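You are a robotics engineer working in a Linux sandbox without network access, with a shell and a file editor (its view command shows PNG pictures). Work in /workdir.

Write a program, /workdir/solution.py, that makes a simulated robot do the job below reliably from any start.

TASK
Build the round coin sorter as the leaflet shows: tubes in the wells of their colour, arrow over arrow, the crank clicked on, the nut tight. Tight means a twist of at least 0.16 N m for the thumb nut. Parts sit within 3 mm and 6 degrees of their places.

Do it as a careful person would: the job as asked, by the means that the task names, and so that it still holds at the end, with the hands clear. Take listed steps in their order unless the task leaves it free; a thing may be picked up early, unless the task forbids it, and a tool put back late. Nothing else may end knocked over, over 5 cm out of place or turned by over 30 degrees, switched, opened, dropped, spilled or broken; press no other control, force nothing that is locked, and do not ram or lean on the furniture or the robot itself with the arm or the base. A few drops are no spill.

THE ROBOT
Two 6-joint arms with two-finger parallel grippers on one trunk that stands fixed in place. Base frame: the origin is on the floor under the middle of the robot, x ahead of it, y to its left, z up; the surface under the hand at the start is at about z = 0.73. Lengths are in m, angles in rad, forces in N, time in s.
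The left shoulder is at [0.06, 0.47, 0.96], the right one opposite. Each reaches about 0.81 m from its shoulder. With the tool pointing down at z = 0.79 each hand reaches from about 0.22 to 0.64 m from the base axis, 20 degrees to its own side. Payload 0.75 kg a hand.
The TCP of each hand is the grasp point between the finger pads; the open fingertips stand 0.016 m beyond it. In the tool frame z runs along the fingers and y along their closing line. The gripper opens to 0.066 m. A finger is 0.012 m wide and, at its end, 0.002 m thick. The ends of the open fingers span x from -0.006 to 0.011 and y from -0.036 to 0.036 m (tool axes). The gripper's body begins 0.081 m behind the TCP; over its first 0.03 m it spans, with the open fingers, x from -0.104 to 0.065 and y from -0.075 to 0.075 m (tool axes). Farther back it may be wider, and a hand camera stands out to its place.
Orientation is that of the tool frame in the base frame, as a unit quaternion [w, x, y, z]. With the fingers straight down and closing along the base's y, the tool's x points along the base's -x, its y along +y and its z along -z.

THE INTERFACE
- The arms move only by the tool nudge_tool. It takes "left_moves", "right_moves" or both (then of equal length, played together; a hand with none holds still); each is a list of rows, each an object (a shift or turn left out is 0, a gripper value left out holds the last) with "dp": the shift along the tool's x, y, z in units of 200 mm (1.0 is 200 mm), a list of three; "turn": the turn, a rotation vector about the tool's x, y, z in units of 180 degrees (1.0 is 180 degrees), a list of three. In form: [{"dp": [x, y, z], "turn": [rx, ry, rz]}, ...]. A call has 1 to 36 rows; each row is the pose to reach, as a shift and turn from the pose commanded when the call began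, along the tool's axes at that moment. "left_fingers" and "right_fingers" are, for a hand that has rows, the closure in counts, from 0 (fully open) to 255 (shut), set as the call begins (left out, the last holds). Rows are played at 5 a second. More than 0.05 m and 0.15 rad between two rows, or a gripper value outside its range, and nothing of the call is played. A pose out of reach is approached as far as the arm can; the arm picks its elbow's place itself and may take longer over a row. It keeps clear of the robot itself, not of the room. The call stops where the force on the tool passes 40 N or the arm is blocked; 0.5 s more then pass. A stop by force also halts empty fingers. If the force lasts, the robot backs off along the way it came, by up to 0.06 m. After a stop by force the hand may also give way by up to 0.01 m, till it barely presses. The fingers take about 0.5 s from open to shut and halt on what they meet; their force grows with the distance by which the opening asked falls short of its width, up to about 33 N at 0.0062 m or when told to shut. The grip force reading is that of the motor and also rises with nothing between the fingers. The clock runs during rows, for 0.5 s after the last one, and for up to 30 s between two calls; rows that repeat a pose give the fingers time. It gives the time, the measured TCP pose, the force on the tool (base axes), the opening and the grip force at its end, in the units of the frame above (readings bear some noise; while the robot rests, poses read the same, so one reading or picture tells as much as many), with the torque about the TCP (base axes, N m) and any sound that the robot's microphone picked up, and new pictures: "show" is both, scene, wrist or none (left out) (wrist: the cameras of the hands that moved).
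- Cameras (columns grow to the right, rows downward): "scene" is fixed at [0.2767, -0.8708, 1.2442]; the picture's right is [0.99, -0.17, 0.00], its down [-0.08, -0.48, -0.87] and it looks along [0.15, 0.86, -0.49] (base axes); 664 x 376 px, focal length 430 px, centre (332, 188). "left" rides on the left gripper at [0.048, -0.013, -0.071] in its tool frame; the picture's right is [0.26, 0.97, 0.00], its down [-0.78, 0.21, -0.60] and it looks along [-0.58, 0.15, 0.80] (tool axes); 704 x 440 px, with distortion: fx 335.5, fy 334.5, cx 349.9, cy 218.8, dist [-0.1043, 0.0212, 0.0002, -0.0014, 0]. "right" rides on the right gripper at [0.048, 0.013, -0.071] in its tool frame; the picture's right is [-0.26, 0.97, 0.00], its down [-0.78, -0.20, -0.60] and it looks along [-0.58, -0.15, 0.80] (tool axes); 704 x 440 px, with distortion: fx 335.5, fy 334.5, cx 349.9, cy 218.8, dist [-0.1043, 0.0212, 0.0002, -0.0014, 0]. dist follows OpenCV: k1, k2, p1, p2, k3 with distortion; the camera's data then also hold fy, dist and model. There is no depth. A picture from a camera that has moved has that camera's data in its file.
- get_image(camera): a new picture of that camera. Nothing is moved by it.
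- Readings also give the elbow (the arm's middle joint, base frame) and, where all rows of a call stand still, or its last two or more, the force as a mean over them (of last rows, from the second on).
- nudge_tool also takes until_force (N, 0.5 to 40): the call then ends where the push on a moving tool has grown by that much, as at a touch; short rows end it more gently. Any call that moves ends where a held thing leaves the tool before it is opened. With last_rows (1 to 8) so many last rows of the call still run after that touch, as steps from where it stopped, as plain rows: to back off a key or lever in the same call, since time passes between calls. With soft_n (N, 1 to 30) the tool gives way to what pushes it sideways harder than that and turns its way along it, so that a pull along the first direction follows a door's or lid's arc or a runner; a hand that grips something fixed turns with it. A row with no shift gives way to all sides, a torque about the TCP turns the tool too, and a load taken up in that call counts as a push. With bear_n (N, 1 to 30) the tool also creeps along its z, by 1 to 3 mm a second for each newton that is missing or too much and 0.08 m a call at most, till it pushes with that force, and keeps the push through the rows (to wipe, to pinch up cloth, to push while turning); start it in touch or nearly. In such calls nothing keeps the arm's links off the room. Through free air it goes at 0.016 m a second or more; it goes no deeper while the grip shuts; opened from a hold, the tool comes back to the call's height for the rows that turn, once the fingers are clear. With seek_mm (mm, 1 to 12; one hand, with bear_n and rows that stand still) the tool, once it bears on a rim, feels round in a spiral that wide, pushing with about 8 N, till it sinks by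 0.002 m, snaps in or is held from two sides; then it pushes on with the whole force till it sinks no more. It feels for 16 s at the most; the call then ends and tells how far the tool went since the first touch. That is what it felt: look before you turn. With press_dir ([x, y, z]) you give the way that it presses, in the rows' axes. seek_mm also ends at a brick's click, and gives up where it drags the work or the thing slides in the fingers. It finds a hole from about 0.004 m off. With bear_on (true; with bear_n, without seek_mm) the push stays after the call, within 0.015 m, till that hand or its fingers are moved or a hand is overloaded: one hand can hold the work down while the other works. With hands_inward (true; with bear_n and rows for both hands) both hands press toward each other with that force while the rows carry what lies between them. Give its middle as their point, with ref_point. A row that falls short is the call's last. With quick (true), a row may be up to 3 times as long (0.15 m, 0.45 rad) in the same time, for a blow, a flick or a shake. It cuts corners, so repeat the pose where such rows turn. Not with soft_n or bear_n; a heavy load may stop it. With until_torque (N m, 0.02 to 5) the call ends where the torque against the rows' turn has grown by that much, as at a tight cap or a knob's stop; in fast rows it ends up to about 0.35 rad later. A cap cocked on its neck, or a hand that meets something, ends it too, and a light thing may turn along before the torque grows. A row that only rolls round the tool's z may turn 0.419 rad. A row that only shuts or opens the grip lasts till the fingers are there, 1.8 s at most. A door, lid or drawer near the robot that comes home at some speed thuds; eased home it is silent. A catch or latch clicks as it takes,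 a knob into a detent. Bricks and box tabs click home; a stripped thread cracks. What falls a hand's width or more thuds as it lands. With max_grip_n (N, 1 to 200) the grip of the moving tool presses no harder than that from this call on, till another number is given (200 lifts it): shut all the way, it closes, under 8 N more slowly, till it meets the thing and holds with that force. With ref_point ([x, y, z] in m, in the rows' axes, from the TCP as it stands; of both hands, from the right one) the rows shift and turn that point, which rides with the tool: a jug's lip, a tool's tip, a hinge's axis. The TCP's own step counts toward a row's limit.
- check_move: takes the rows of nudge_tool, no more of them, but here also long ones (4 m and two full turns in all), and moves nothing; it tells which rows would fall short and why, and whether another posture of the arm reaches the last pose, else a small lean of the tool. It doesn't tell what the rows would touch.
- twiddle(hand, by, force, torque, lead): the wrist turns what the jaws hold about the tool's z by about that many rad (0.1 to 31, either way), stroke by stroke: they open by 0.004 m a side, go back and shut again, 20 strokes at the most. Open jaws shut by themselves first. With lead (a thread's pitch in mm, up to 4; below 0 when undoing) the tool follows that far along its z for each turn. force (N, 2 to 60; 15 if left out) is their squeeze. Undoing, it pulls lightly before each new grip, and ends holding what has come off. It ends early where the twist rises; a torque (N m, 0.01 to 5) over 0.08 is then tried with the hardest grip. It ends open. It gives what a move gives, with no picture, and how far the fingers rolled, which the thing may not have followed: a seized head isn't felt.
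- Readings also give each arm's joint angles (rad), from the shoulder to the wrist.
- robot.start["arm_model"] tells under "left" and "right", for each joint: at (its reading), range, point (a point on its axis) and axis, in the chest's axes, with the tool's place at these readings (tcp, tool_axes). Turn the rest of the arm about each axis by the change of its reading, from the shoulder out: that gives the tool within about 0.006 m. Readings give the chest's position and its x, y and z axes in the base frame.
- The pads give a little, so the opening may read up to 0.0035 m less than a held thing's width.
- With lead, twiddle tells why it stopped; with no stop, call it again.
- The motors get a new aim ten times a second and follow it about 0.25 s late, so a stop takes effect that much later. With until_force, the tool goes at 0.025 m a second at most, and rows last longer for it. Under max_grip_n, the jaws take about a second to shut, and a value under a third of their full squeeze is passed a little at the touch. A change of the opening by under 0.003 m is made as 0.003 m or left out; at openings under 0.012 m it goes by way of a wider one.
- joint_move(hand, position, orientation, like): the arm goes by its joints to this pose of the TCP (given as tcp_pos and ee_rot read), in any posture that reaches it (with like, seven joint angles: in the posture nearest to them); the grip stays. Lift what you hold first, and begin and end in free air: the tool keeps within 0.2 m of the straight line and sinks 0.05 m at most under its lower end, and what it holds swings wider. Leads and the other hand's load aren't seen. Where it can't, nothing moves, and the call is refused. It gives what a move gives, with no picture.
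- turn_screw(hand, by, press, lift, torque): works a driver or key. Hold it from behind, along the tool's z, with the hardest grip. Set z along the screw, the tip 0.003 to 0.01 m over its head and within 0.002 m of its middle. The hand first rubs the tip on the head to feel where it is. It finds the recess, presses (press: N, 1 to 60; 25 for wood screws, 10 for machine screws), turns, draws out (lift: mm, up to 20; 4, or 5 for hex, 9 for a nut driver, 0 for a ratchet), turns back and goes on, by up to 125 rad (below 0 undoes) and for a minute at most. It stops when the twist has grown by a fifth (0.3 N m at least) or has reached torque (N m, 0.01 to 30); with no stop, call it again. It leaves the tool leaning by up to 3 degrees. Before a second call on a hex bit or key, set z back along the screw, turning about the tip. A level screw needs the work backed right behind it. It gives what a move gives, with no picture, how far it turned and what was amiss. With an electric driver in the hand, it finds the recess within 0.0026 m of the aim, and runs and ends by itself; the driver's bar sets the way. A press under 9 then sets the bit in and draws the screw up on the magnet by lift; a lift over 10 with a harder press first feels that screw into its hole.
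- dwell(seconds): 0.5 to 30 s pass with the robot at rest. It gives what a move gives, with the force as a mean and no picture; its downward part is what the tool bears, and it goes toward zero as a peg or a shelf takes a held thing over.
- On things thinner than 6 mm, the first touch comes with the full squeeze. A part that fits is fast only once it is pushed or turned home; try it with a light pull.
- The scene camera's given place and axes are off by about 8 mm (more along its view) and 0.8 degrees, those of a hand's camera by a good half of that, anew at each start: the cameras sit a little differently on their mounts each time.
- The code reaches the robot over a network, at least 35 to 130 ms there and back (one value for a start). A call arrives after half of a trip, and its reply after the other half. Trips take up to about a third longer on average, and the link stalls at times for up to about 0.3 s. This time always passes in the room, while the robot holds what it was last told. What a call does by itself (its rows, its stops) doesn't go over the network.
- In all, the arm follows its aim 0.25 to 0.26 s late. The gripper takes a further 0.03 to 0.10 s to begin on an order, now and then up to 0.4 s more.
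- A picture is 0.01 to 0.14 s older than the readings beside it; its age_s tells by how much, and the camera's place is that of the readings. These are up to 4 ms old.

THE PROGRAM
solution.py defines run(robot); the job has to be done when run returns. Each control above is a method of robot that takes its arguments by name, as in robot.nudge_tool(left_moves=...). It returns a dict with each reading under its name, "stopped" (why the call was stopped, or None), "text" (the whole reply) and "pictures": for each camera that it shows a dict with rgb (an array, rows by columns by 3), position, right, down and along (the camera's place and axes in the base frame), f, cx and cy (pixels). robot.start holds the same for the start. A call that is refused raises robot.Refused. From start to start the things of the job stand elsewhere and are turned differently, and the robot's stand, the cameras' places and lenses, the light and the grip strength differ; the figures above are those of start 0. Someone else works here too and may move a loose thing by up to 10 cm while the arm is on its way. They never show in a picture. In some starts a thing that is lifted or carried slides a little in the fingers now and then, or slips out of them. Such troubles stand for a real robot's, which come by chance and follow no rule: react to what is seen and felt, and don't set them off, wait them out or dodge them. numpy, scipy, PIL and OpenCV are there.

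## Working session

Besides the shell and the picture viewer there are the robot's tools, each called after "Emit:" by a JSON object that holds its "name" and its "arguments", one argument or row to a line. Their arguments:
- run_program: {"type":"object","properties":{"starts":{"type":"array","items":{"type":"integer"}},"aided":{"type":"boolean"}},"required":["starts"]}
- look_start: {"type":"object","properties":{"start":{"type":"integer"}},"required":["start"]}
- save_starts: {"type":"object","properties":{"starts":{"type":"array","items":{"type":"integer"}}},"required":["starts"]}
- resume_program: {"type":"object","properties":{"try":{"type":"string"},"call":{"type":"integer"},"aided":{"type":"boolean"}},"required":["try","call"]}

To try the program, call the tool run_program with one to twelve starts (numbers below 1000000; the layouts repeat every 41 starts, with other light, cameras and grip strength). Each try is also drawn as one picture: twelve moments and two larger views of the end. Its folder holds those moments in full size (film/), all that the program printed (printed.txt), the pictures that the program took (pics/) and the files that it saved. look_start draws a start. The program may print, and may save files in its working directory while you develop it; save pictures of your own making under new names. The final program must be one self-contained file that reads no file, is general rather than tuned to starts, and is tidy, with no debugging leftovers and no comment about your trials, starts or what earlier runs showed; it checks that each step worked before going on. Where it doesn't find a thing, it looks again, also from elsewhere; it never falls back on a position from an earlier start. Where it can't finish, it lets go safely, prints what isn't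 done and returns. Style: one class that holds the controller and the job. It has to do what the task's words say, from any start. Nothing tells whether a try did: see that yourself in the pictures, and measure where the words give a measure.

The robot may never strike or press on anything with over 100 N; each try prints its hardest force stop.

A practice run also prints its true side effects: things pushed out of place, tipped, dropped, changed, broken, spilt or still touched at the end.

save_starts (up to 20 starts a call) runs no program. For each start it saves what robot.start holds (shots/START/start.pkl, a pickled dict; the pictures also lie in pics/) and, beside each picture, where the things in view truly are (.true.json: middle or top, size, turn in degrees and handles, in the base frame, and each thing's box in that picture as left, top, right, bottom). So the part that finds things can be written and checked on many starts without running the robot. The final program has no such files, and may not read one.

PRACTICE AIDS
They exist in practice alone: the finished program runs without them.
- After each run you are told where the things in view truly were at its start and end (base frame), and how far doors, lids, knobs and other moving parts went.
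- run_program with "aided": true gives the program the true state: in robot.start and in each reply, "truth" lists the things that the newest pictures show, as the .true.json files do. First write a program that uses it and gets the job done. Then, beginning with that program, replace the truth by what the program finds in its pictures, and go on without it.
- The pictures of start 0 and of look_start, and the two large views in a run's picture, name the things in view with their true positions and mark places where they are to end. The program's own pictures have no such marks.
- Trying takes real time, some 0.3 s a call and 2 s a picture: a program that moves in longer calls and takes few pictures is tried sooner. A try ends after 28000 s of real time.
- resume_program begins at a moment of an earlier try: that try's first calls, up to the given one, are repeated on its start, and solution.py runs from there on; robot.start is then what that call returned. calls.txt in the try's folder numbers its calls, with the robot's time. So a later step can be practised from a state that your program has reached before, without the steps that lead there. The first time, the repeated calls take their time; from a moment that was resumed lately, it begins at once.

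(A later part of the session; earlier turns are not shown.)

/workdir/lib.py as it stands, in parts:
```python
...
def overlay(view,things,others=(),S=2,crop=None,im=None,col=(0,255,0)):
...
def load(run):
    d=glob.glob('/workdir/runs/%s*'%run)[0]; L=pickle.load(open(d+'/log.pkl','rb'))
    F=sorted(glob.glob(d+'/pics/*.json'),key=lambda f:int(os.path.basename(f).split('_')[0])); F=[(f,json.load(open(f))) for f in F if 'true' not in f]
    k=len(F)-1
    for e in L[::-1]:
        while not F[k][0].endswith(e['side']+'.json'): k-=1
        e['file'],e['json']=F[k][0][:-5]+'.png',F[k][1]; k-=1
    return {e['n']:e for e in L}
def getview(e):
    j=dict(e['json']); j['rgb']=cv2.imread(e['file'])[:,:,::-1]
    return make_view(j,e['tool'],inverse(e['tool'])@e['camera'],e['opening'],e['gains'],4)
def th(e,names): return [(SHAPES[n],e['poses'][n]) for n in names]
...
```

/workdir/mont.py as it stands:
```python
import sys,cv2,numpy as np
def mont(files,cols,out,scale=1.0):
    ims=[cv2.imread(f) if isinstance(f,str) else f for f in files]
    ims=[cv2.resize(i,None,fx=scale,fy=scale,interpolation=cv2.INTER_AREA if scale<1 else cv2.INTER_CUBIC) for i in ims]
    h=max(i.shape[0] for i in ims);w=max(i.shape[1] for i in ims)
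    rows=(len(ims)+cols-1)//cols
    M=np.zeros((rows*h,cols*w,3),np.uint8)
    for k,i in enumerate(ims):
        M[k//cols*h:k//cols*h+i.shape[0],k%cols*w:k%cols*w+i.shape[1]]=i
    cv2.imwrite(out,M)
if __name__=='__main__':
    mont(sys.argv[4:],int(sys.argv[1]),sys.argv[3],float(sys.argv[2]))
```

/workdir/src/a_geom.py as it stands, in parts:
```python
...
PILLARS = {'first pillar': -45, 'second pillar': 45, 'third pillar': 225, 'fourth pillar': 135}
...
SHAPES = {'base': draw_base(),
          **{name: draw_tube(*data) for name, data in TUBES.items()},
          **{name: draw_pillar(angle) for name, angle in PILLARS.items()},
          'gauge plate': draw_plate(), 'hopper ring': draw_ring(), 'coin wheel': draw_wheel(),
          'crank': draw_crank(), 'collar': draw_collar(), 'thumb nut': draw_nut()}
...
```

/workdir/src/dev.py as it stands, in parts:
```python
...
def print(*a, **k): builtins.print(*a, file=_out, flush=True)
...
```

Emit:
{"name": "run_program", "arguments": {
  "starts": [1,5,8,10]
}}

```text
start 1: the program ran to its end; ended at 1232 s after 741 calls; force stops 0; side effects: none; picture: runs/018_start1/film.png
truly, at the start (base frame, m): round coin sorter base middle [0.519, -0.094, 0.741], turned -89.0 degrees; five pence tube middle [0.45, 0.278, 0.771], turned -90.0 degrees; one penny tube middle [0.37, 0.344, 0.771], turned -90.0 degrees; twenty pence tube middle [0.45, 0.146, 0.771], turned -90.0 degrees; one pound tube middle [0.37, 0.212, 0.771], turned -90.0 degrees; ten pence tube middle [0.45, 0.344, 0.771], turned -90.0 degrees; two pence tube middle [0.37, 0.278, 0.771], turned -90.0 degrees; fifty pence tube middle [0.37, 0.146, 0.771], turned -90.0 degrees; two pound tube middle [0.45, 0.212, 0.771],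 turned -90.0 degrees; pillar middle [0.555, 0.2, 0.78], turned -90.0 degrees; pillar middle [0.62, 0.2, 0.78], turned -90.0 degrees; pillar middle [0.555, 0.14, 0.78], turned -90.0 degrees; pillar middle [0.62, 0.14, 0.78], turned -90.0 degrees; gauge plate middle [0.561, -0.322, 0.766], turned -89.0 degrees; hopper ring middle [0.39, -0.428, 0.746], turned -89.0 degrees; coin wheel middle [0.59, 0.307, 0.747], turned -90.0 degrees
truly, at the end (base frame, m): round coin sorter base middle [0.408, -0.033, 0.741], turned -95.0 degrees; five pence tube middle [0.361, -0.049, 0.773], turned -94.0 degrees; one penny tube middle [0.386, -0.08, 0.773], turned -92.0 degrees; twenty pence tube middle [0.426, -0.083, 0.773], turned -93.0 degrees; one pound tube middle [0.456, -0.057, 0.773], turned -93.0 degrees; ten pence tube middle [0.459, -0.017, 0.773], turned -95.0 degrees; two pence tube middle [0.433, 0.013, 0.773], turned -96.0 degrees; fifty pence tube middle [0.394, 0.017, 0.773], turned -95.0 degrees; two pound tube middle [0.364, -0.01, 0.773], turned -93.0 degrees; pillar middle [0.467, -0.101, 0.784], turned -82.0 degrees; pillar middle [0.343, -0.09, 0.784], turned -84.0 degrees; pillar middle [0.477, 0.023, 0.784], turned -83.0 degrees; pillar middle [0.353, 0.034, 0.784], turned -104.0 degrees; gauge plate middle [0.402, -0.032, 0.848], turned -95.0 degrees; hopper ring middle [0.41, -0.033, 0.832], turned -95.0 degrees; coin wheel middle [0.411, -0.032, 0.833], turned -93.0 degrees
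real 2613 s built 19

start 5: the program ran to its end; ended at 744 s after 470 calls; force stops 1, the hardest at 40 N; side effects: none; picture: runs/018_start5/film.png
truly, at the start (base frame, m): round coin sorter base middle [0.486, -0.034, 0.741], turned -75.0 degrees; five pence tube middle [0.45, 0.328, 0.771], turned -90.0 degrees; one penny tube middle [0.37, 0.394, 0.771], turned -90.0 degrees; twenty pence tube middle [0.45, 0.196, 0.771], turned -90.0 degrees; one pound tube middle [0.37, 0.262, 0.771], turned -90.0 degrees; ten pence tube middle [0.45, 0.394, 0.771], turned -90.0 degrees; two pence tube middle [0.37, 0.328, 0.771], turned -90.0 degrees; fifty pence tube middle [0.37, 0.196, 0.771], turned -90.0 degrees; two pound tube middle [0.45, 0.262, 0.771], turned -90.0 degrees; pillar middle [0.555, 0.25, 0.78], turned -90.0 degrees; pillar middle [0.62, 0.25, 0.78], turned -90.0 degrees; pillar middle [0.555, 0.19, 0.78], turned -90.0 degrees; pillar middle [0.62, 0.19, 0.78], turned -90.0 degrees; gauge plate middle [0.563, -0.262, 0.766], turned -88.0 degrees; hopper ring middle [0.392, -0.369, 0.746], turned -88.0 degrees; coin wheel middle [0.59, 0.357, 0.747], turned -90.0 degrees
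truly, at the end (base frame, m): round coin sorter base middle [0.417, 0.026, 0.741], turned -94.0 degrees; five pence tube middle [0.37, 0.009, 0.773], turned -92.0 degrees; one penny tube middle [0.395, -0.02, 0.773], turned -93.0 degrees; twenty pence tube middle [0.435, -0.023, 0.773], turned -94.0 degrees; one pound tube middle [0.465, 0.003, 0.773], turned -89.0 degrees; ten pence tube middle [0.468, 0.043, 0.773], turned -94.0 degrees; two pence tube middle [0.442, 0.073, 0.773], turned -94.0 degrees; fifty pence tube middle [0.402, 0.076, 0.773], turned -94.0 degrees; two pound tube middle [0.373, 0.049, 0.773], turned -91.0 degrees; pillar middle [0.476, -0.041, 0.784], turned -95.0 degrees; pillar middle [0.353, -0.032, 0.784], turned -99.0 degrees; pillar middle [0.486, 0.083, 0.784], turned -92.0 degrees; pillar middle [0.361, 0.092, 0.784], turned -111.0 degrees; gauge plate middle [0.411, 0.026, 0.848], turned -94.0 degrees; hopper ring middle [0.392, -0.369, 0.746], turned -88.0 degrees; coin wheel middle [0.591, 0.356, 0.747], turned -90.0 degrees
FAILED Refused('it found no way there; nothing moved')
real 1473 s built 13

start 8: the program ran to its end; ended at 800 s after 481 calls; force stops 0; side effects: none; picture: runs/018_start8/film.png
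truly, at the start (base frame, m): round coin sorter base middle [0.508, -0.042, 0.741], turned -85.0 degrees; five pence tube middle [0.45, 0.328, 0.771], turned -90.0 degrees; one penny tube middle [0.37, 0.394, 0.771], turned -90.0 degrees; twenty pence tube middle [0.45, 0.196, 0.771], turned -90.0 degrees; one pound tube middle [0.37, 0.262, 0.771], turned -90.0 degrees; ten pence tube middle [0.45, 0.394, 0.771], turned -90.0 degrees; two pence tube middle [0.37, 0.328, 0.771], turned -90.0 degrees; fifty pence tube middle [0.37, 0.196, 0.771], turned -90.0 degrees; two pound tube middle [0.45, 0.262, 0.771], turned -90.0 degrees; pillar middle [0.555, 0.25, 0.78], turned -90.0 degrees; pillar middle [0.62, 0.25, 0.78], turned -90.0 degrees; pillar middle [0.555, 0.19, 0.78], turned -90.0 degrees; pillar middle [0.62, 0.19, 0.78], turned -90.0 degrees; gauge plate middle [0.57, -0.276, 0.766], turned -92.0 degrees; hopper ring middle [0.393, -0.373, 0.746], turned -92.0 degrees; coin wheel middle [0.59, 0.357, 0.747], turned -90.0 degrees
truly, at the end (base frame, m): round coin sorter base middle [0.415, 0.034, 0.741], turned -95.0 degrees; five pence tube middle [0.369, 0.019, 0.773], turned -94.0 degrees; twenty pence tube middle [0.434, -0.015, 0.773], turned -94.0 degrees; ten pence tube middle [0.467, 0.05, 0.773], turned -94.0 degrees; two pence tube middle [0.441, 0.08, 0.773], turned -94.0 degrees; fifty pence tube middle [0.403, 0.083, 0.773], turned -95.0 degrees; two pound tube middle [0.372, 0.057, 0.773], turned -93.0 degrees; pillar middle [0.351, -0.023, 0.784], turned -129.0 degrees; pillar middle [0.485, 0.091, 0.784], turned -84.0 degrees; pillar middle [0.359, 0.103, 0.784], turned -106.0 degrees; gauge plate middle [0.41, 0.03, 0.856], turned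 -95.0 degrees; hopper ring middle [0.393, -0.373, 0.746], turned -92.0 degrees; coin wheel middle [0.59, 0.356, 0.747], turned -90.0 degrees; collar middle [0.362, -0.23, 0.739], turned -92.0 degrees; crank middle [0.442, -0.238, 0.754], turned -92.0 degrees; thumb nut middle [0.572, -0.416, 0.741], turned -92.0 degrees
FAILED RuntimeError('the gauge plate was not found')
real 1490 s built 13

start 10: the program ran to its end; ended at 733 s after 443 calls; force stops 0; side effects: none; picture: runs/018_start10/film.png
truly, at the start (base frame, m): round coin sorter base middle [0.503, 0.059, 0.741], turned -92.0 degrees; five pence tube middle [0.45, 0.428, 0.771], turned -90.0 degrees; one penny tube middle [0.37, 0.494, 0.771], turned -90.0 degrees; twenty pence tube middle [0.45, 0.296, 0.771], turned -90.0 degrees; one pound tube middle [0.37, 0.362, 0.771], turned -90.0 degrees; ten pence tube middle [0.45, 0.494, 0.771], turned -90.0 degrees; two pence tube middle [0.37, 0.428, 0.771], turned -90.0 degrees; fifty pence tube middle [0.37, 0.296, 0.771], turned -90.0 degrees; two pound tube middle [0.45, 0.362, 0.771], turned -90.0 degrees; pillar middle [0.555, 0.35, 0.78], turned -90.0 degrees; pillar middle [0.62, 0.35, 0.78], turned -90.0 degrees; pillar middle [0.555, 0.29, 0.78], turned -90.0 degrees; pillar middle [0.62, 0.29, 0.78], turned -90.0 degrees; gauge plate middle [0.562, -0.148, 0.766], turned -92.0 degrees; hopper ring middle [0.385, -0.245, 0.746], turned -92.0 degrees; coin wheel middle [0.59, 0.457, 0.747], turned -90.0 degrees
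truly, at the end (base frame, m): round coin sorter base middle [0.398, 0.056, 0.741], turned -89.0 degrees; five pence tube middle [0.353, 0.036, 0.773], turned -89.0 degrees; one penny tube middle [0.382, 0.007, 0.773], turned -89.0 degrees; twenty pence tube middle [0.421, 0.009, 0.773], turned -89.0 degrees; one pound tube middle [0.449, 0.038, 0.773], turned -89.0 degrees; ten pence tube middle [0.448, 0.078, 0.773], turned -90.0 degrees; two pence tube middle [0.42, 0.105, 0.773], turned -90.0 degrees; fifty pence tube middle [0.379, 0.104, 0.773], turned -89.0 degrees; two pound tube middle [0.352, 0.075, 0.773], turned -89.0 degrees; pillar middle [0.465, -0.004, 0.784], turned -87.0 degrees; pillar middle [0.34, -0.007, 0.784], turned -90.0 degrees; pillar middle [0.462, 0.12, 0.784], turned -83.0 degrees; pillar middle [0.337, 0.117, 0.784], turned -90.0 degrees; gauge plate middle [0.392, 0.056, 0.848], turned -88.0 degrees; hopper ring middle [0.444, -0.215, 0.746], turned -94.0 degrees; coin wheel middle [0.59, 0.457, 0.747], turned -90.0 degrees
FAILED RuntimeError('the hopper ring could not be put in')
real 1417 s built 14
```

```bash
cd /workdir; awk '/checkpoint gauge plate/,0' runs/018_start5/log.txt | cut -c1-190 | head -50; echo; awk '/checkpoint gauge plate/,0' runs/018_start8/log.txt | cut -c1-190 | head -40
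```

```text
[433 681] == checkpoint gauge plate
[434 684]   plan gauge plate right yaw 50 tilt 12 stretch 0.516 0.578
[436 688]   spot gauge plate [ 570.2 -259.7  734.4] y2.0 l0.0 [-0.4 -1.  -1.3]
[436 688]   plan gauge plate right yaw 50 tilt 12 stretch 0.516 0.578
[437 690]    settle 0 [ 0.4  0.4 -0.5] [-0.1  0.2  0. ]
[438 692]    lower (0.015,) [ 1.9  1.2 -0.2] [-0.  -0.  -0.1] off [ 1.9 -9.1 -3.9  3.3 -2.4 -3.6] [-6.4, -3.0, 3.4] 0.026
[446 700]    settle 8 [ 0.3 -0.   0. ] [-0.3  0.9  0.1]
[447 701]   grasp gauge plate True 12.8 14.0
[450 707]   grip n411 s0.85 d[-0.4 -0.2  0.3] r[-0.2  0.1  0.1]
[450 707]   sorter n132 s0.64 d[ 0.2 -0.5 -1.4] r[ 0.  -0.2 -0.1] 
[452 710]    settle 1 [-0.2  0.2 -0.1] [ 0.  -0.   0.2]
[455 713]    lower (0.006, 0.0025) [ 0.1 -0.8  0.6] [-0.3 -0.2  0.2] off [ 1.8 -7.5 -1.7  3.1 -6.   4.8] [4.5, 5.6, 4.9] 0.0128
[456 713]   grip n378 s0.87 d[-0.  0. -0.] r[-0.2  0.   0.1]
[456 713]   sorter n134 s0.58 d[-0.   0.3  0.5] r[ 0.1 -0.  -0.2] 
[460 718]   sorter n221 s0.44 d[0.2 0.4 3.8] r[-0.   0.1 -0.1] NOT THERE
[463 726]   FIND sorter 0.5 [416.3  27.  753.2] y-3.8 l0.0 n1206 s0.44 d[-4.3  6.1  0.9] r[0.4 0.2 4.3]
[465 732]   sorter n300 s0.32 d[0.4 0.8 2.1] r[-0.1  0.  -0.1] NOT THERE
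[468 739]   FIND sorter 0.0 [416.3  27.  753.1] y-3.7 l0.0 n1093 s0.17 d[-2.4  0.9  2.9] r[-0.1  0.3 -0.1]
   !! stopped 469 stopped in row 17 (right hand): the force on the tool passed its limit at 40 N (the readings are from after the stop) (hand on the other arm); the commanded pose is now the
Traceback (most recent call last):
  File "solution.py", line 1392, in run
    try: script(b)
         ~~~~~~^^^
  File "solution.py", line 1400, in script
    for n in PARTS: b.mount(n)
                    ~~~~~~~^^^
  File "solution.py", line 1385, in mount
    s.check(name); super().mount(name)
                   ~~~~~~~~~~~~~^^^^^^
  File "solution.py", line 1259, in mount
    if self.fit_part(name):
       ~~~~~~~~~~~~~^^^^^^
  File "solution.py", line 1252, in fit_part
    return fast and self.inspect(arm, name)
                    ~~~~~~~~~~~~^^^^^^^^^^^
  File "solution.py", line 1373, in inspect
    r = super().inspect(arm, name, *a); e = step_between(s.seat_of(name), s.poses[name]) if name in s.poses else np.zeros(6)
  File "solution.py", line 1223, in inspect
    view = self.look_at(arm, top, 0.21, swing, tilt=8)
  File "solution.py", line 841, in look_at
    self.travel(arm, within_reach(arm, pose, np.asarray(target)), WIDE_OPEN)
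    ~~~~~~~~~~~^^^^^^^^^^^^^^^^^^^^^^^^^^^^^^^^^^^^^^^^^^^^^^^^^^^^^^^^^^^^^
  File "solution.py", line 757, in travel
    if not self.glide(arm, route + [goal], 0.16, opening=opening):
           ~~~~~~~~~~^^^^^^^^^^^^^^^^^^^^^^^^^^^^^^^^^^^^^^^^^^^^
  File "solution.py", line 748, in glide
    return self.follow(arm, path, free, opening)
           ~~~~~~~~~~~^^^^^^^^^^^^^^^^^^^^^^^^^^
  File "solution.py", line 1328, in follow
    q0 = arm.joints; r = super().follow(arm, path, free, opening)

[383 606] == checkpoint gauge plate
[384 609]   plan gauge plate right yaw 40 tilt 16 stretch 0.506 0.574
[386 613]   spot gauge plate [ 582.7 -271.8  734.5] y-1.3 l0.0 [-0.1 -0.6 -2.3]
[386 613]   plan gauge plate right yaw 40 tilt 16 stretch 0.506 0.574
[387 615]    settle 0 [-0.3 -0.7 -0.8] [ 0. -0. -0.]
[390 618]    lower (0.015,) [1.5 0.2 0.7] [ 0.3 -0.4  0.1] off [  2.7  -3.8 -11.5  -2.5  -0.5   2.4] [-5.5, -2.7, 5.1] 0.0258
[398 626]    settle 8 [-0.5  0.6 -0.6] [-0.   0.6  0.4]
[399 628]   grasp gauge plate True 12.7 14.0
[402 634]   grip n427 s0.80 d[-0.2 -1.  -0.3] r[-0.1 -0.1 -0.2]
[402 634]   sorter n108 s0.75 d[-0.6  1.  -0.1] r[-0.1 -0.  -0. ] 
[404 637]    settle 1 [-0.1  0.2  0. ] [-0.   0.1  0. ]
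[408 645]    lower (0.006, 0.0025) [0.3 3.2 6.7] [ 0.6 -0.2 -0.8] off [ -0.9  -8.1  -5.9  -1.6   1.  -13.2] [-8.8, -12.3, 2.3] 0.0133
[409 645]   grip n416 s0.44 d[-0.7  0.8 -0.3] r[-3.   1.1 -1.6]
[409 645]   sorter n153 s0.58 d[ 0.2 -0.  -0.4] r[ 0.   0.1 -0.2] 
[413 652]   sorter n187 s0.45 d[0.7 0.2 2.8] r[ 0.   0.1 -0. ] 
[415 655]   sorter n243 s0.53 d[-0.3 -0.2  0.7] r[0.  0.  0.4] 
[417 661]   sorter n225 s0.52 d[ 0.3 -0.3 -0.1] r[0.1 0.1 0.1] 
[417 661] INSPECT gauge plate False [ 0.5 -1.5  6.5] [5.1 0.6 0.2] real 1251
[418 666]   plan gauge plate left yaw -50 tilt 4 stretch 0.578 0.558
[420 670]   spot gauge plate None 
Traceback (most recent call last):
  File "solution.py", line 1392, in run
    try: script(b)
         ~~~~~~^^^
  File "solution.py", line 1400, in script
    for n in PARTS: b.mount(n)
                    ~~~~~~~^^^
  File "solution.py", line 1385, in mount
    s.check(name); super().mount(name)
                   ~~~~~~~~~~~~~^^^^^^
  File "solution.py", line 1259, in mount
    if self.fit_part(name):
       ~~~~~~~~~~~~~^^^^^^
  File "solution.py", line 1247, in fit_part
    if not self.pick(arm, name):
           ~~~~~~~~~^^^^^^^^^^^
  File "solution.py", line 1117, in pick
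    self.search(name)
    ~~~~~~~~~~~^^^^^^
  File "solution.py", line 889, in search
```

```bash
cd /workdir && awk '/checkpoint gauge plate/,0' runs/018_start10/log.txt | cut -c1-190 | head -50; grep -E "spot hopper" runs/018_start10/log.txt | head -1
```

```text
[364 602] == checkpoint gauge plate
[365 604]   plan gauge plate right yaw 40 tilt 16 stretch 0.545 0.577
[367 608]   spot gauge plate [ 569.9 -154.3  733.4] y-2.1 l0.0 [-1.  -1.4 -0.9]
[367 608]   plan gauge plate right yaw 40 tilt 16 stretch 0.544 0.577
[368 610]    settle 0 [-1.2  0.7  1. ] [0.1 0.1 0.1]
[370 613]    lower (0.015,) [ 0.2  2.  -0. ] [ 0.4 -0.2  0.1] off [ 2.6 -6.3 -9.5 -2.3 -4.1  5.9] [-8.6, -4.6, 4.3] 0.0259
[377 620]    settle 7 [-0.6 -0.3 -1.1] [-0.1  0.7  0.4]
[378 621]   grasp gauge plate True 12.7 14.0
[381 627]   grip n482 s0.77 d[-0.1 -0.5 -0.7] r[-0.1  0.1 -0.2]
[381 627]   sorter n122 s0.69 d[-0.1  0.   0.1] r[-0.1  0.1  0.1] 
[383 630]    settle 1 [ 0.1 -0.3 -2.3] [-0.3  0.   0. ]
[385 632]    lower (0.006, 0.0025) [-0.5 -0.6  0.8] [-0.3  0.   0.2] off [  2.  -10.1  -3.3  -3.6   2.2   6.3] [4.2, 5.5, 4.6] 0.0127
[386 632]   grip n453 s0.82 d[-0. -0. -0.] r[-0.  0. -0.]
[386 632]   sorter n148 s0.65 d[0.5 0.3 0.2] r[0.1 0.1 0.2] 
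[390 637]   sorter n270 s0.41 d[0.5 0.1 3.6] r[-0.2 -0.  -0.3] NOT THERE
[393 645]   FIND sorter 1.1 [402.7  51.3 752.4] y1.1 l0.0 n1158 s0.17 d[ 1.1  1.2 -0.4] r[-0.1 -0.1  0.2]
[395 651]   sorter n254 s0.45 d[0.5 0.1 2.1] r[0.1 0.  1. ] 
[395 651] INSPECT gauge plate True [-0.6 -0.1 -0.4] [0.  0.  0.2] real 1229
[395 651] == checkpoint hopper ring
[396 655]   plan hopper ring right yaw 113 tilt 0 stretch 0.326 0.572
[398 659]   spot hopper ring [ 385.7 -247.   733.9] y-2.0 l0.0 [ 0.4  1.4 -0.3]
[398 659]   plan hopper ring right yaw 113 tilt 0 stretch 0.327 0.572
[407 671]    settle 8 [-6.6 -5.3  0.9] [-0.3  0.2 -1.5]
[408 673]    lower (0.015,) [ 0.6 -0.4 16. ] [ 1.3 -1.4 -1. ] off [ -4.4  57.8 -50.5  -3.5  -0.9 -30.9] [-12.7, -8.6, 30.7] 0.0139
[408 673]   grasp hopper ring False 13.9 3.0
[410 677]   plan hopper ring right yaw 113 tilt 0 stretch 0.327 0.572
[412 680]   spot hopper ring [ 396.6 -239.4  734. ] y-1.6 l0.0 [10.9  7.5  0.1]
[412 680]   plan hopper ring right yaw 113 tilt 0 stretch 0.340 0.572
[419 688]    settle 6 [ 0.5 -0.9  0.5] [ 0.5 -0.5  0.4]
[420 690]    lower (0.015,) [ 7.1  3.1 15.9] [ 1.5 -2.  -0. ] off [ -4.2  67.7 -47.6   2.   -4.4 -39.7] [-13.3, -8.2, 34.7] 0.0132
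[420 690]   grasp hopper ring False 13.2 3.0
[422 694]   plan hopper ring right yaw 113 tilt 0 stretch 0.340 0.572
[424 697]   spot hopper ring None 
[426 702]   spot hopper ring [ 411.4 -231.1  733.8] y-1.0 l0.0 
[426 702]   plan hopper ring right yaw 113 tilt 0 stretch 0.357 0.572
[428 709]   spot hopper ring [ 412.1 -229.   733.8] y-0.8 l0.0 [0.7 2.1 0. ]
[428 709]   plan hopper ring right yaw 113 tilt 0 stretch 0.358 0.572
[430 711]    settle 1 [-0.4 -1.1  0.8] [-0.  -0.2 -0.3]
[431 713]    lower (0.015,) [ 6.2  4.2 16.1] [ 1.2 -2.1 -0. ] off [ -0.6  67.5 -49.6  11.2  -1.1 -45.3] [-12.0, -9.8, 35.6] 0.0139
[431 713]   grasp hopper ring False 13.9 3.0
[433 716]   plan hopper ring right yaw 113 tilt 0 stretch 0.358 0.572
[435 719]   spot hopper ring [ 426.2 -219.2  734. ] y-1.4 l0.0 [14.1  9.8  0.2]
[435 719]   plan hopper ring right yaw 113 tilt 0 stretch 0.376 0.572
[438 723]    settle 2 [ 1.  -0.5 -1.3] [-0.1  0.1 -0.4]
[439 725]    lower (0.015,) [ 0.3 -0.7  0.7] [-0.5  0.4 -0.3] off [  1.7  27.  -55.6   3.1   9.  -41.6] [-5.5, -4.6, 6.1] 0.0146
[439 725]    settle 0 [ 0.3 -0.7  0.7] [-0.5  0.4 -0.3]
[440 726]   grasp hopper ring True 0.0 3.0
[443 733]   spot hopper ring [ 444.5 -219.5  733.6] y-4.4 l0.0 
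Traceback (most recent call last):
  File "solution.py", line 1392, in run
[35 70]   spot hopper ring [ 385.3 -248.4  734.3] y-2.0 l0.0 
```

```bash
cd /workdir && grep -E "INSPECT|FIND|NOT|None|False|CLICK|SCREW|TIGHT|!!|~~" runs/018_start1/log.txt | grep -v roll | cut -c1-150;  awk '/checkpoint screw/,0' runs/018_start1/log.txt | cut -c1-150 | tail -32
```

```text
[57 113]   FIND sorter 12.8 [408.4 -30.8 752. ] y-4.6 l0.0 n616 s0.19 d[-0.2  2.  -1.8] r[-0.1 -0.1  0.2]
[107 222] INSPECT purple tube True [ 0.6  0.  -0.8] [0.1 0.1 0. ] real 434
[130 258] INSPECT green tube True [-0.2 -0.6 -0.4] [-0.1  0.1 -0. ] real 503
[171 321] INSPECT orange tube True [-0.9 -0.5 -0.4] [ 0.1  0.3 -0. ] real 620
[192 352] INSPECT blue tube True [-0.1 -0.4 -0.1] [-0.1  0.  -0. ] real 676
[212 385] INSPECT yellow tube True [ 1.4 -1.8  0.1] [0.5 3.4 0.1] real 741
[266 468] INSPECT teal tube True [ 0.2  0.5 -0.2] [ 0.1  0.1 -0. ] real 918
[308 529] INSPECT red tube True [-0.5 -0.1 -0.1] [-0.1  0.1 -0. ] real 1046
[332 564] INSPECT white tube True [-0.1  0.2 -0.3] [0. 0. 0.] real 1112
[356 598] INSPECT first pillar True [ 0.3  0.1 -0.4] [ 0.1  0.1 -0. ] real 1176
[391 646] INSPECT second pillar True [-0.2  0.5 -0.2] [ 0.  -0.2 -0. ] real 1278
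[413 678] INSPECT third pillar True [-0.4 -0.5  0.9] [-0.4 -0.3 -0. ] real 1334
[434 708] INSPECT fourth pillar True [-0.8  0.2  0.8] [-0.3 -0.4  0. ] real 1393
[449 733]   sorter n106 s0.42 d[ 0.4 -0.3 -0.1] r[ 0.1  0.1 -0.2] NOT THERE
[453 744]   FIND sorter 1.0 [409.4 -32.5 752.2] y-4.7 l0.0 n1399 s0.28 d[ 4.8 -0.1 -2.5] r[0.2 0.1 1.8]
[461 758]   sorter n117 s0.44 d[ 0.5 -0.1  0.2] r[ 0.   0.2 -0.1] NOT THERE
[465 763]   sorter n209 s0.39 d[ 0.5 -0.2  3.1] r[0.  0.1 0.3] NOT THERE
[467 765]   FIND sorter 0.6 [408.2 -32.2 752.4] y-4.7 l0.0 n1037 s0.19 d[ 1.7  0.6 -1. ] r[0.2 0.  0.6]
[469 770]   sorter n197 s0.26 d[0.2 1.1 2.1] r[ 0.1  0.  -0.9] NOT THERE
[471 773]   FIND sorter 0.2 [408.1 -32.  752.3] y-4.7 l0.0 n1208 s0.31 d[1.  4.2 1.1] r[-0.   0.6  1.7]
[473 778]   sorter n186 s0.31 d[ 1.6 -0.5  1.6] r[-0.  -0.1 -0.1] NOT THERE
[475 782]   FIND sorter 0.3 [408.3 -31.8 752.4] y-4.7 l0.0 n1140 s0.18 d[-0.1  1.4  2.3] r[ 0.1 -0.  -0.4]
[475 782] INSPECT gauge plate None [-0.2 -0.2 -0.1] [0. 0. 0.] real 1532
[495 806]   sorter n134 s0.40 d[-0.3  0.2  0.3] r[ 0.   0.1 -0.1] NOT THERE
[499 816]   FIND sorter 0.9 [409.4 -32.3 752.1] y-4.7 l0.0 n1395 s0.28 d[ 4.9 -0.1 -1.2] r[ 0.2 -0.2  2.1]
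[512 837]   sorter n223 s0.38 d[ 0.4 -0.1  3.3] r[0.  0.1 0.5] NOT THERE
[514 839]   FIND sorter 0.6 [408.4 -32.  752.2] y-5.0 l0.0 n1143 s0.20 d[-1.   1.2  3.3] r[ 0.4 -0.1 -0.2]
[516 844]   sorter n151 s0.30 d[0.1 2.2 1.6] r[0.1 0.  0.2] NOT THERE
[518 847]   FIND sorter 0.1 [408.4 -32.1 752.4] y-5.0 l0.0 n1142 s0.18 d[-0.5 -1.5  3.2] r[ 0.1 -0.  -0.4]
[520 852]   sorter n187 s0.35 d[ 1.8 -0.5  1.5] r[-0.   0.  -0.3] NOT THERE
[522 856]   FIND sorter 0.1 [408.5 -32.1 752.2] y-5.0 l0.0 n1031 s0.19 d[ 1.1  1.  -4.3] r[ 0.1 -0.   2.2]
[522 856] INSPECT gauge plate None [-0.1  0.   0.1] [0. 0. 0.] real 1684
[540 880] INSPECT gauge plate True [-0.9 -0.2 -0.1] [ 0.1 -0.   0.2] real 1731
[558 910] INSPECT hopper ring True [ 1.1  1.  -0.6] [-0.1  0.1 -0.1] real 1779
[588 955] INSPECT coin wheel True [-0.7  0.2  0.4] [-0.2  0.1 -0.1] real 1847
   ~~ 619 heard: snap
[620 1000]   CLICK True 6
[624 1006] INSPECT crank True [ 0.2  0.9 -1.1] [ 0.1 -0.2  1. ] real 1961
[661 1057] INSPECT collar True [-0.2 -0.3  0.9] [0.1 0.2 0. ] real 2075
[683 1091] INSPECT thumb nut True [0.2 0.2 0.4] [ 0.1 -0.5  1.8] real 2147
   !! stopped 730 stopped in row 9 (right hand): the torque grew by the amount asked; the commanded pose is now the measured one
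[740 1228] INSPECT thumb nut True [-0.6  1.6 -4.1] [-0.4 -0.3 10.5] real 2609
[740 1228]   SCREW True
TIGHT True
[702 1132]    grip_nut right True 26.9
[703 1143]    roll 2.40 q6 2.393 True [ 0.2 -0.4  9.4] T 0.07 [-14.1, -18.6, 0.0] 26.9
[705 1148]    roll -2.80 q6 -2.799 True [ 0.7 -0.9  7.3] T 0.01 [7.0, 9.0, 1.9] 43.9
[707 1150]    settle 1 [ 1.  -0.6  0.7] [ 0.1 -0.2 -0.1]
[708 1152]    grip_nut right True 26.7
[709 1158]    roll 2.40 q6 2.390 True [ 0.2 -0.4 13.7] T 0.07 [7.3, 8.9, 0.8] 26.7
[711 1163]    roll -2.80 q6 -2.796 True [ 0.5 -0.7 14.7] T -0.05 [7.7, 10.8, -1.6] 43.7
[712 1164]    settle 0 [1.1 0.3 0.5] [ 0.2 -0.4  0.1]
[713 1166]    grip_nut right True 26.2
[714 1172]    roll 2.40 q6 2.397 True [ 1.3  1.8 10.4] T 0.04 [-3.4, -5.7, 1.2] 26.2
[716 1177]    roll -2.80 q6 -2.797 True [0.8 1.2 6.5] T -0.06 [7.1, 9.6, 3.8] 43.2
[718 1179]    settle 1 [ 0.4 -0.1  2.1] [ 0.  -0.1  0. ]
[719 1181]    grip_nut right True 26.4
[720 1188]    roll 2.40 q6 2.395 True [ 0.5 -0.2 14.9] T 0.03 [0.6, -0.4, 0.0] 26.4
[722 1193]    roll -2.80 q6 -2.796 True [ 0.5  0.1 16.2] T -0.05 [10.2, 11.6, -1.2] 43.3
[723 1194]    settle 0 [ 0.9  0.2 -0.3] [ 0.1  0.  -0. ]
[724 1196]    grip_nut right True 26.9
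[725 1203]    roll 2.40 q6 2.391 True [0.8 1.1 9.7] T 0.09 [-7.4, -7.0, 0.8] 26.9
[727 1208]    roll -2.80 q6 -2.797 True [0.8 0.5 8.5] T -0.03 [0.5, 1.3, 1.6] 43.9
[728 1209]    settle 0 [ 0.7  0.3 -0.5] [ 0.1 -0.1  0.1]
[729 1211]    grip_nut right True 26.9
   !! stopped 730 stopped in row 9 (right hand): the torque grew by the amount asked; the commanded pose is now the measured one
[731 1215]    roll 2.40 q6 -1.288 False [-1.2 -0.5 11.8] T 0.04 [-1.2, -1.6, -0.4] 26.9
[732 1216]    roll -1.25 q6 -1.254 True [-1.3 -0.5 11.9] T 0.08 [-5.6, -7.1, -0.1] 26.9
[733 1217]    roll -1.21 q6 -1.215 True [-1.5 -0.6 12.1] T 0.14 [-6.4, -7.4, 0.1] 26.9
[734 1218]    roll -1.17 q6 -1.188 True [-1.9 -0.3 12.2] T 0.27 [-5.6, -7.5, 0.6] 26.9
[735 1219]    roll -1.13 q6 -1.151 True [-2.  -0.1 12.4] T 0.28 [-6.4, -8.6, 0.7] 26.9
[740 1228]   sorter n979 s0.51 d[ 0.2  1.8 -0.3] r[-0.2  0.5 -0.7] 
[740 1228] INSPECT thumb nut True [-0.6  1.6 -4.1] [-0.4 -0.3 10.5] real 2609
[740 1228]   SCREW True
TIGHT True
[741 1232] == checkpoint end
```

```bash
cd /workdir && python3 - <<'E'
from lib import *
L=load('018_start8'); L4=load('018_start10')
ims=[]
for e in (L[402],L[409],L[415],L4[398]):
    v=getview(e)
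    o=[(SHAPES[e['held']],e['tool']@e['grip'])] if e['held'] else []
    if e['held']:
        im=overlay(v,th(e,['base',*PILLARS]),o,S=1); im=overlay(v,o,S=1,im=im,col=(0,0,255))
    else: im=overlay(v,th(e,['gauge plate' if e is L[415] else 'hopper ring']),S=1)
    ims.append(im)
mont(ims,2,'v/m.png',1.25)
print(L4[398]['joints'],L4[412]['joints'])
E
sed -n 395,412p runs/018_start10/calls.txt
```

```text
[ 0.65  0.22  2.24  0.04  0.67 -1.31] [ 0.65  0.24  2.24  0.04  0.67 -1.33]
395 651.1 s get_image
396 654.9 s nudge_tool
397 658.8 s nudge_tool
398 658.8 s get_image
399 660.5 s nudge_tool
400 661.9 s nudge_tool
401 663.3 s nudge_tool
402 664.6 s nudge_tool
403 666.0 s nudge_tool
404 667.3 s nudge_tool
405 668.7 s nudge_tool
406 670.0 s nudge_tool
407 671.4 s nudge_tool
408 672.9 s nudge_tool
409 675.1 s nudge_tool
410 676.9 s nudge_tool
411 679.8 s nudge_tool
412 679.8 s get_image
```

View /workdir/v/m.png

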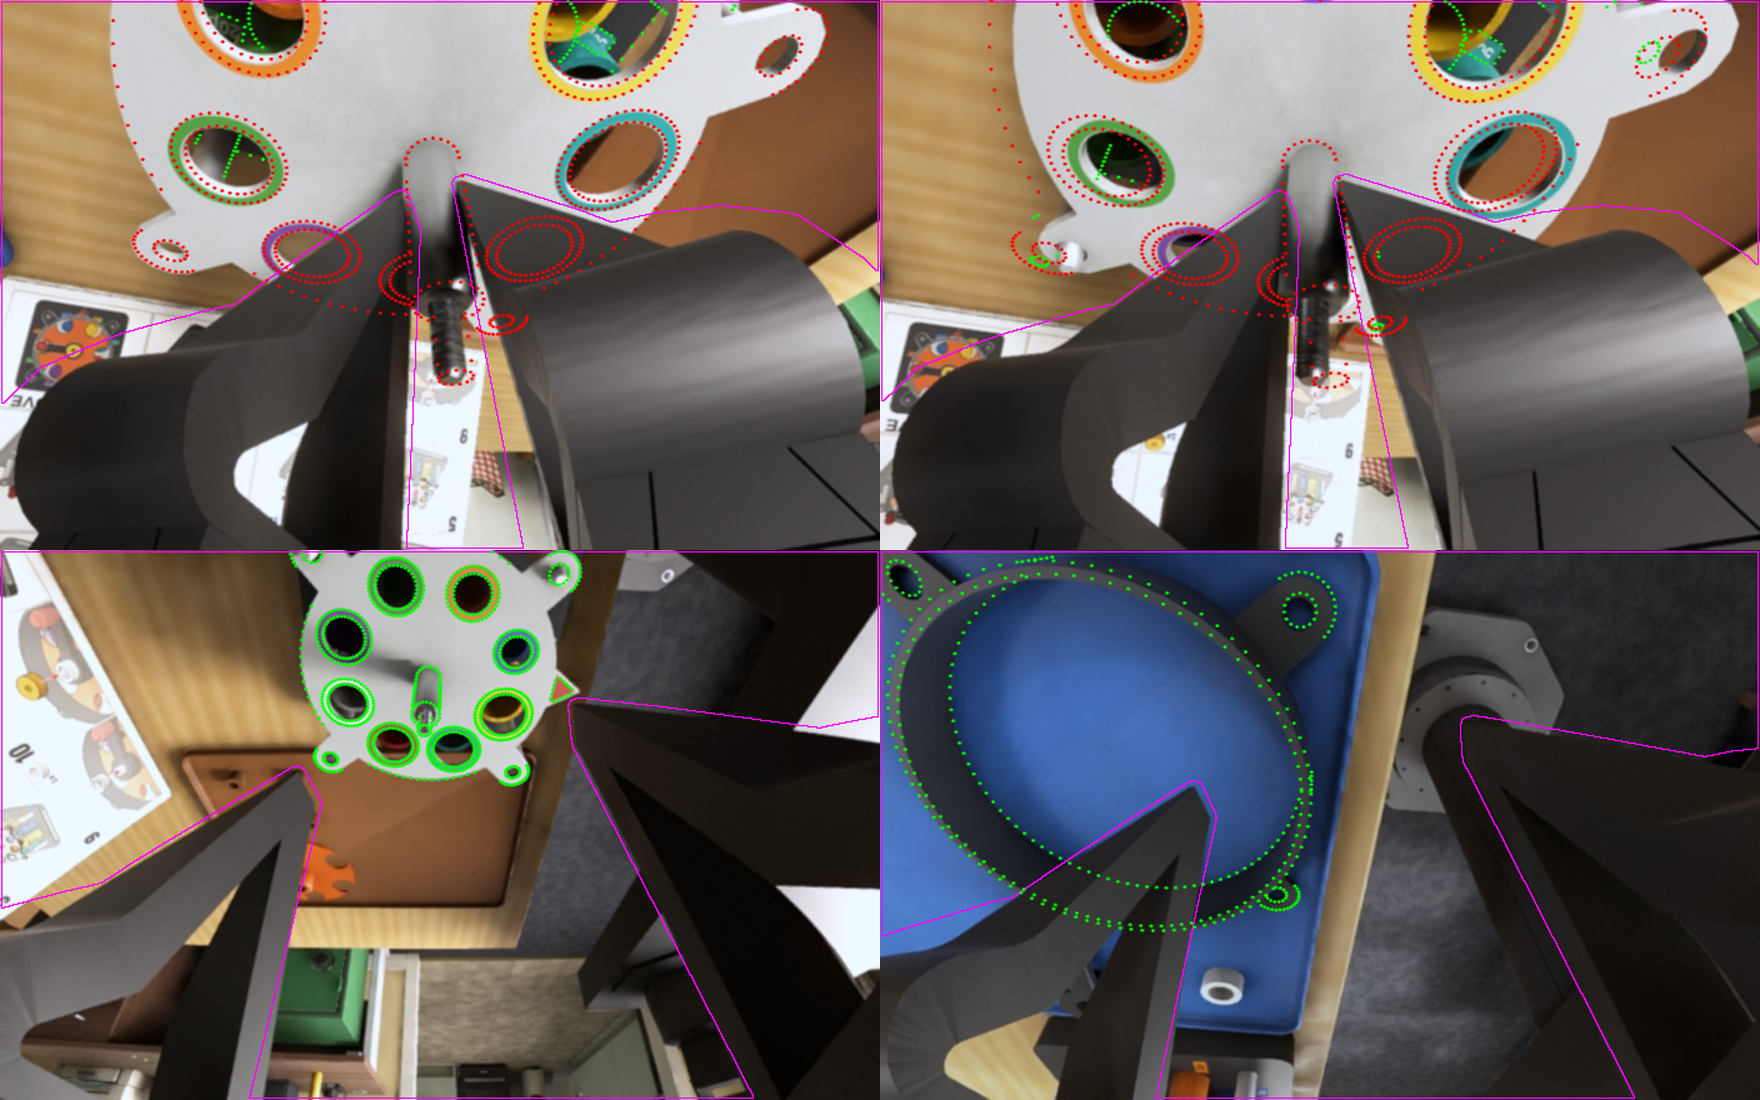

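```bash
cd /workdir && grep -rhi -E "short|reach" runs/*/printed.txt runs/*/log.txt 2>/dev/null | grep -v within_reach | cut -c1-420 | sort | uniq -c | sort -rn | head -8; python3 - <<'E'
from lib import *
L=load('018_start10')
for n in (386,390,393,395,398): print(n,L[n]['side'],L[n]['joints'],L[n]['tool'][:3,3])
E
```

```text
      1 right hand out of reach, approached as far as the arm can: row 8 (row 8: the arm is stretched; short by 0.016 m and 0.017 rad)
      1 every row is in reach
      1 dict_keys(['stopped', 'text', 't', 'left_tcp_pos', 'left_ee_rot', 'left_contact_force', 'left_wrist_torque', 'left_opening', 'left_grasp_force', 'left_joint angles', 'left_elbow', 'right_tcp_pos', 'right_ee_rot', 'right_contact_force', 'right_wrist_torque', 'right_opening', 'right_grasp_force', 'right_joint angles', 'right_elbow', 'right hand out of reach, approached as far as the arm can', "right joints allow a turn
386 right [ 1.01  0.92  0.8  -0.05  1.15  0.26] [0.4  0.05 0.85]
390 right [ 1.02  0.71  0.72  0.03  1.54 -0.03] [0.36 0.02 0.99]
393 left [ 0.96  0.36  1.35 -0.03  1.46  0.13] [0.33 0.1  0.98]
395 right [ 0.88  0.67  0.78  0.15  1.51 -1.  ] [ 0.4  -0.02  1.  ]
398 right [ 0.65  0.22  2.24  0.04  0.67 -1.31] [ 0.31 -0.28  0.81]
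```

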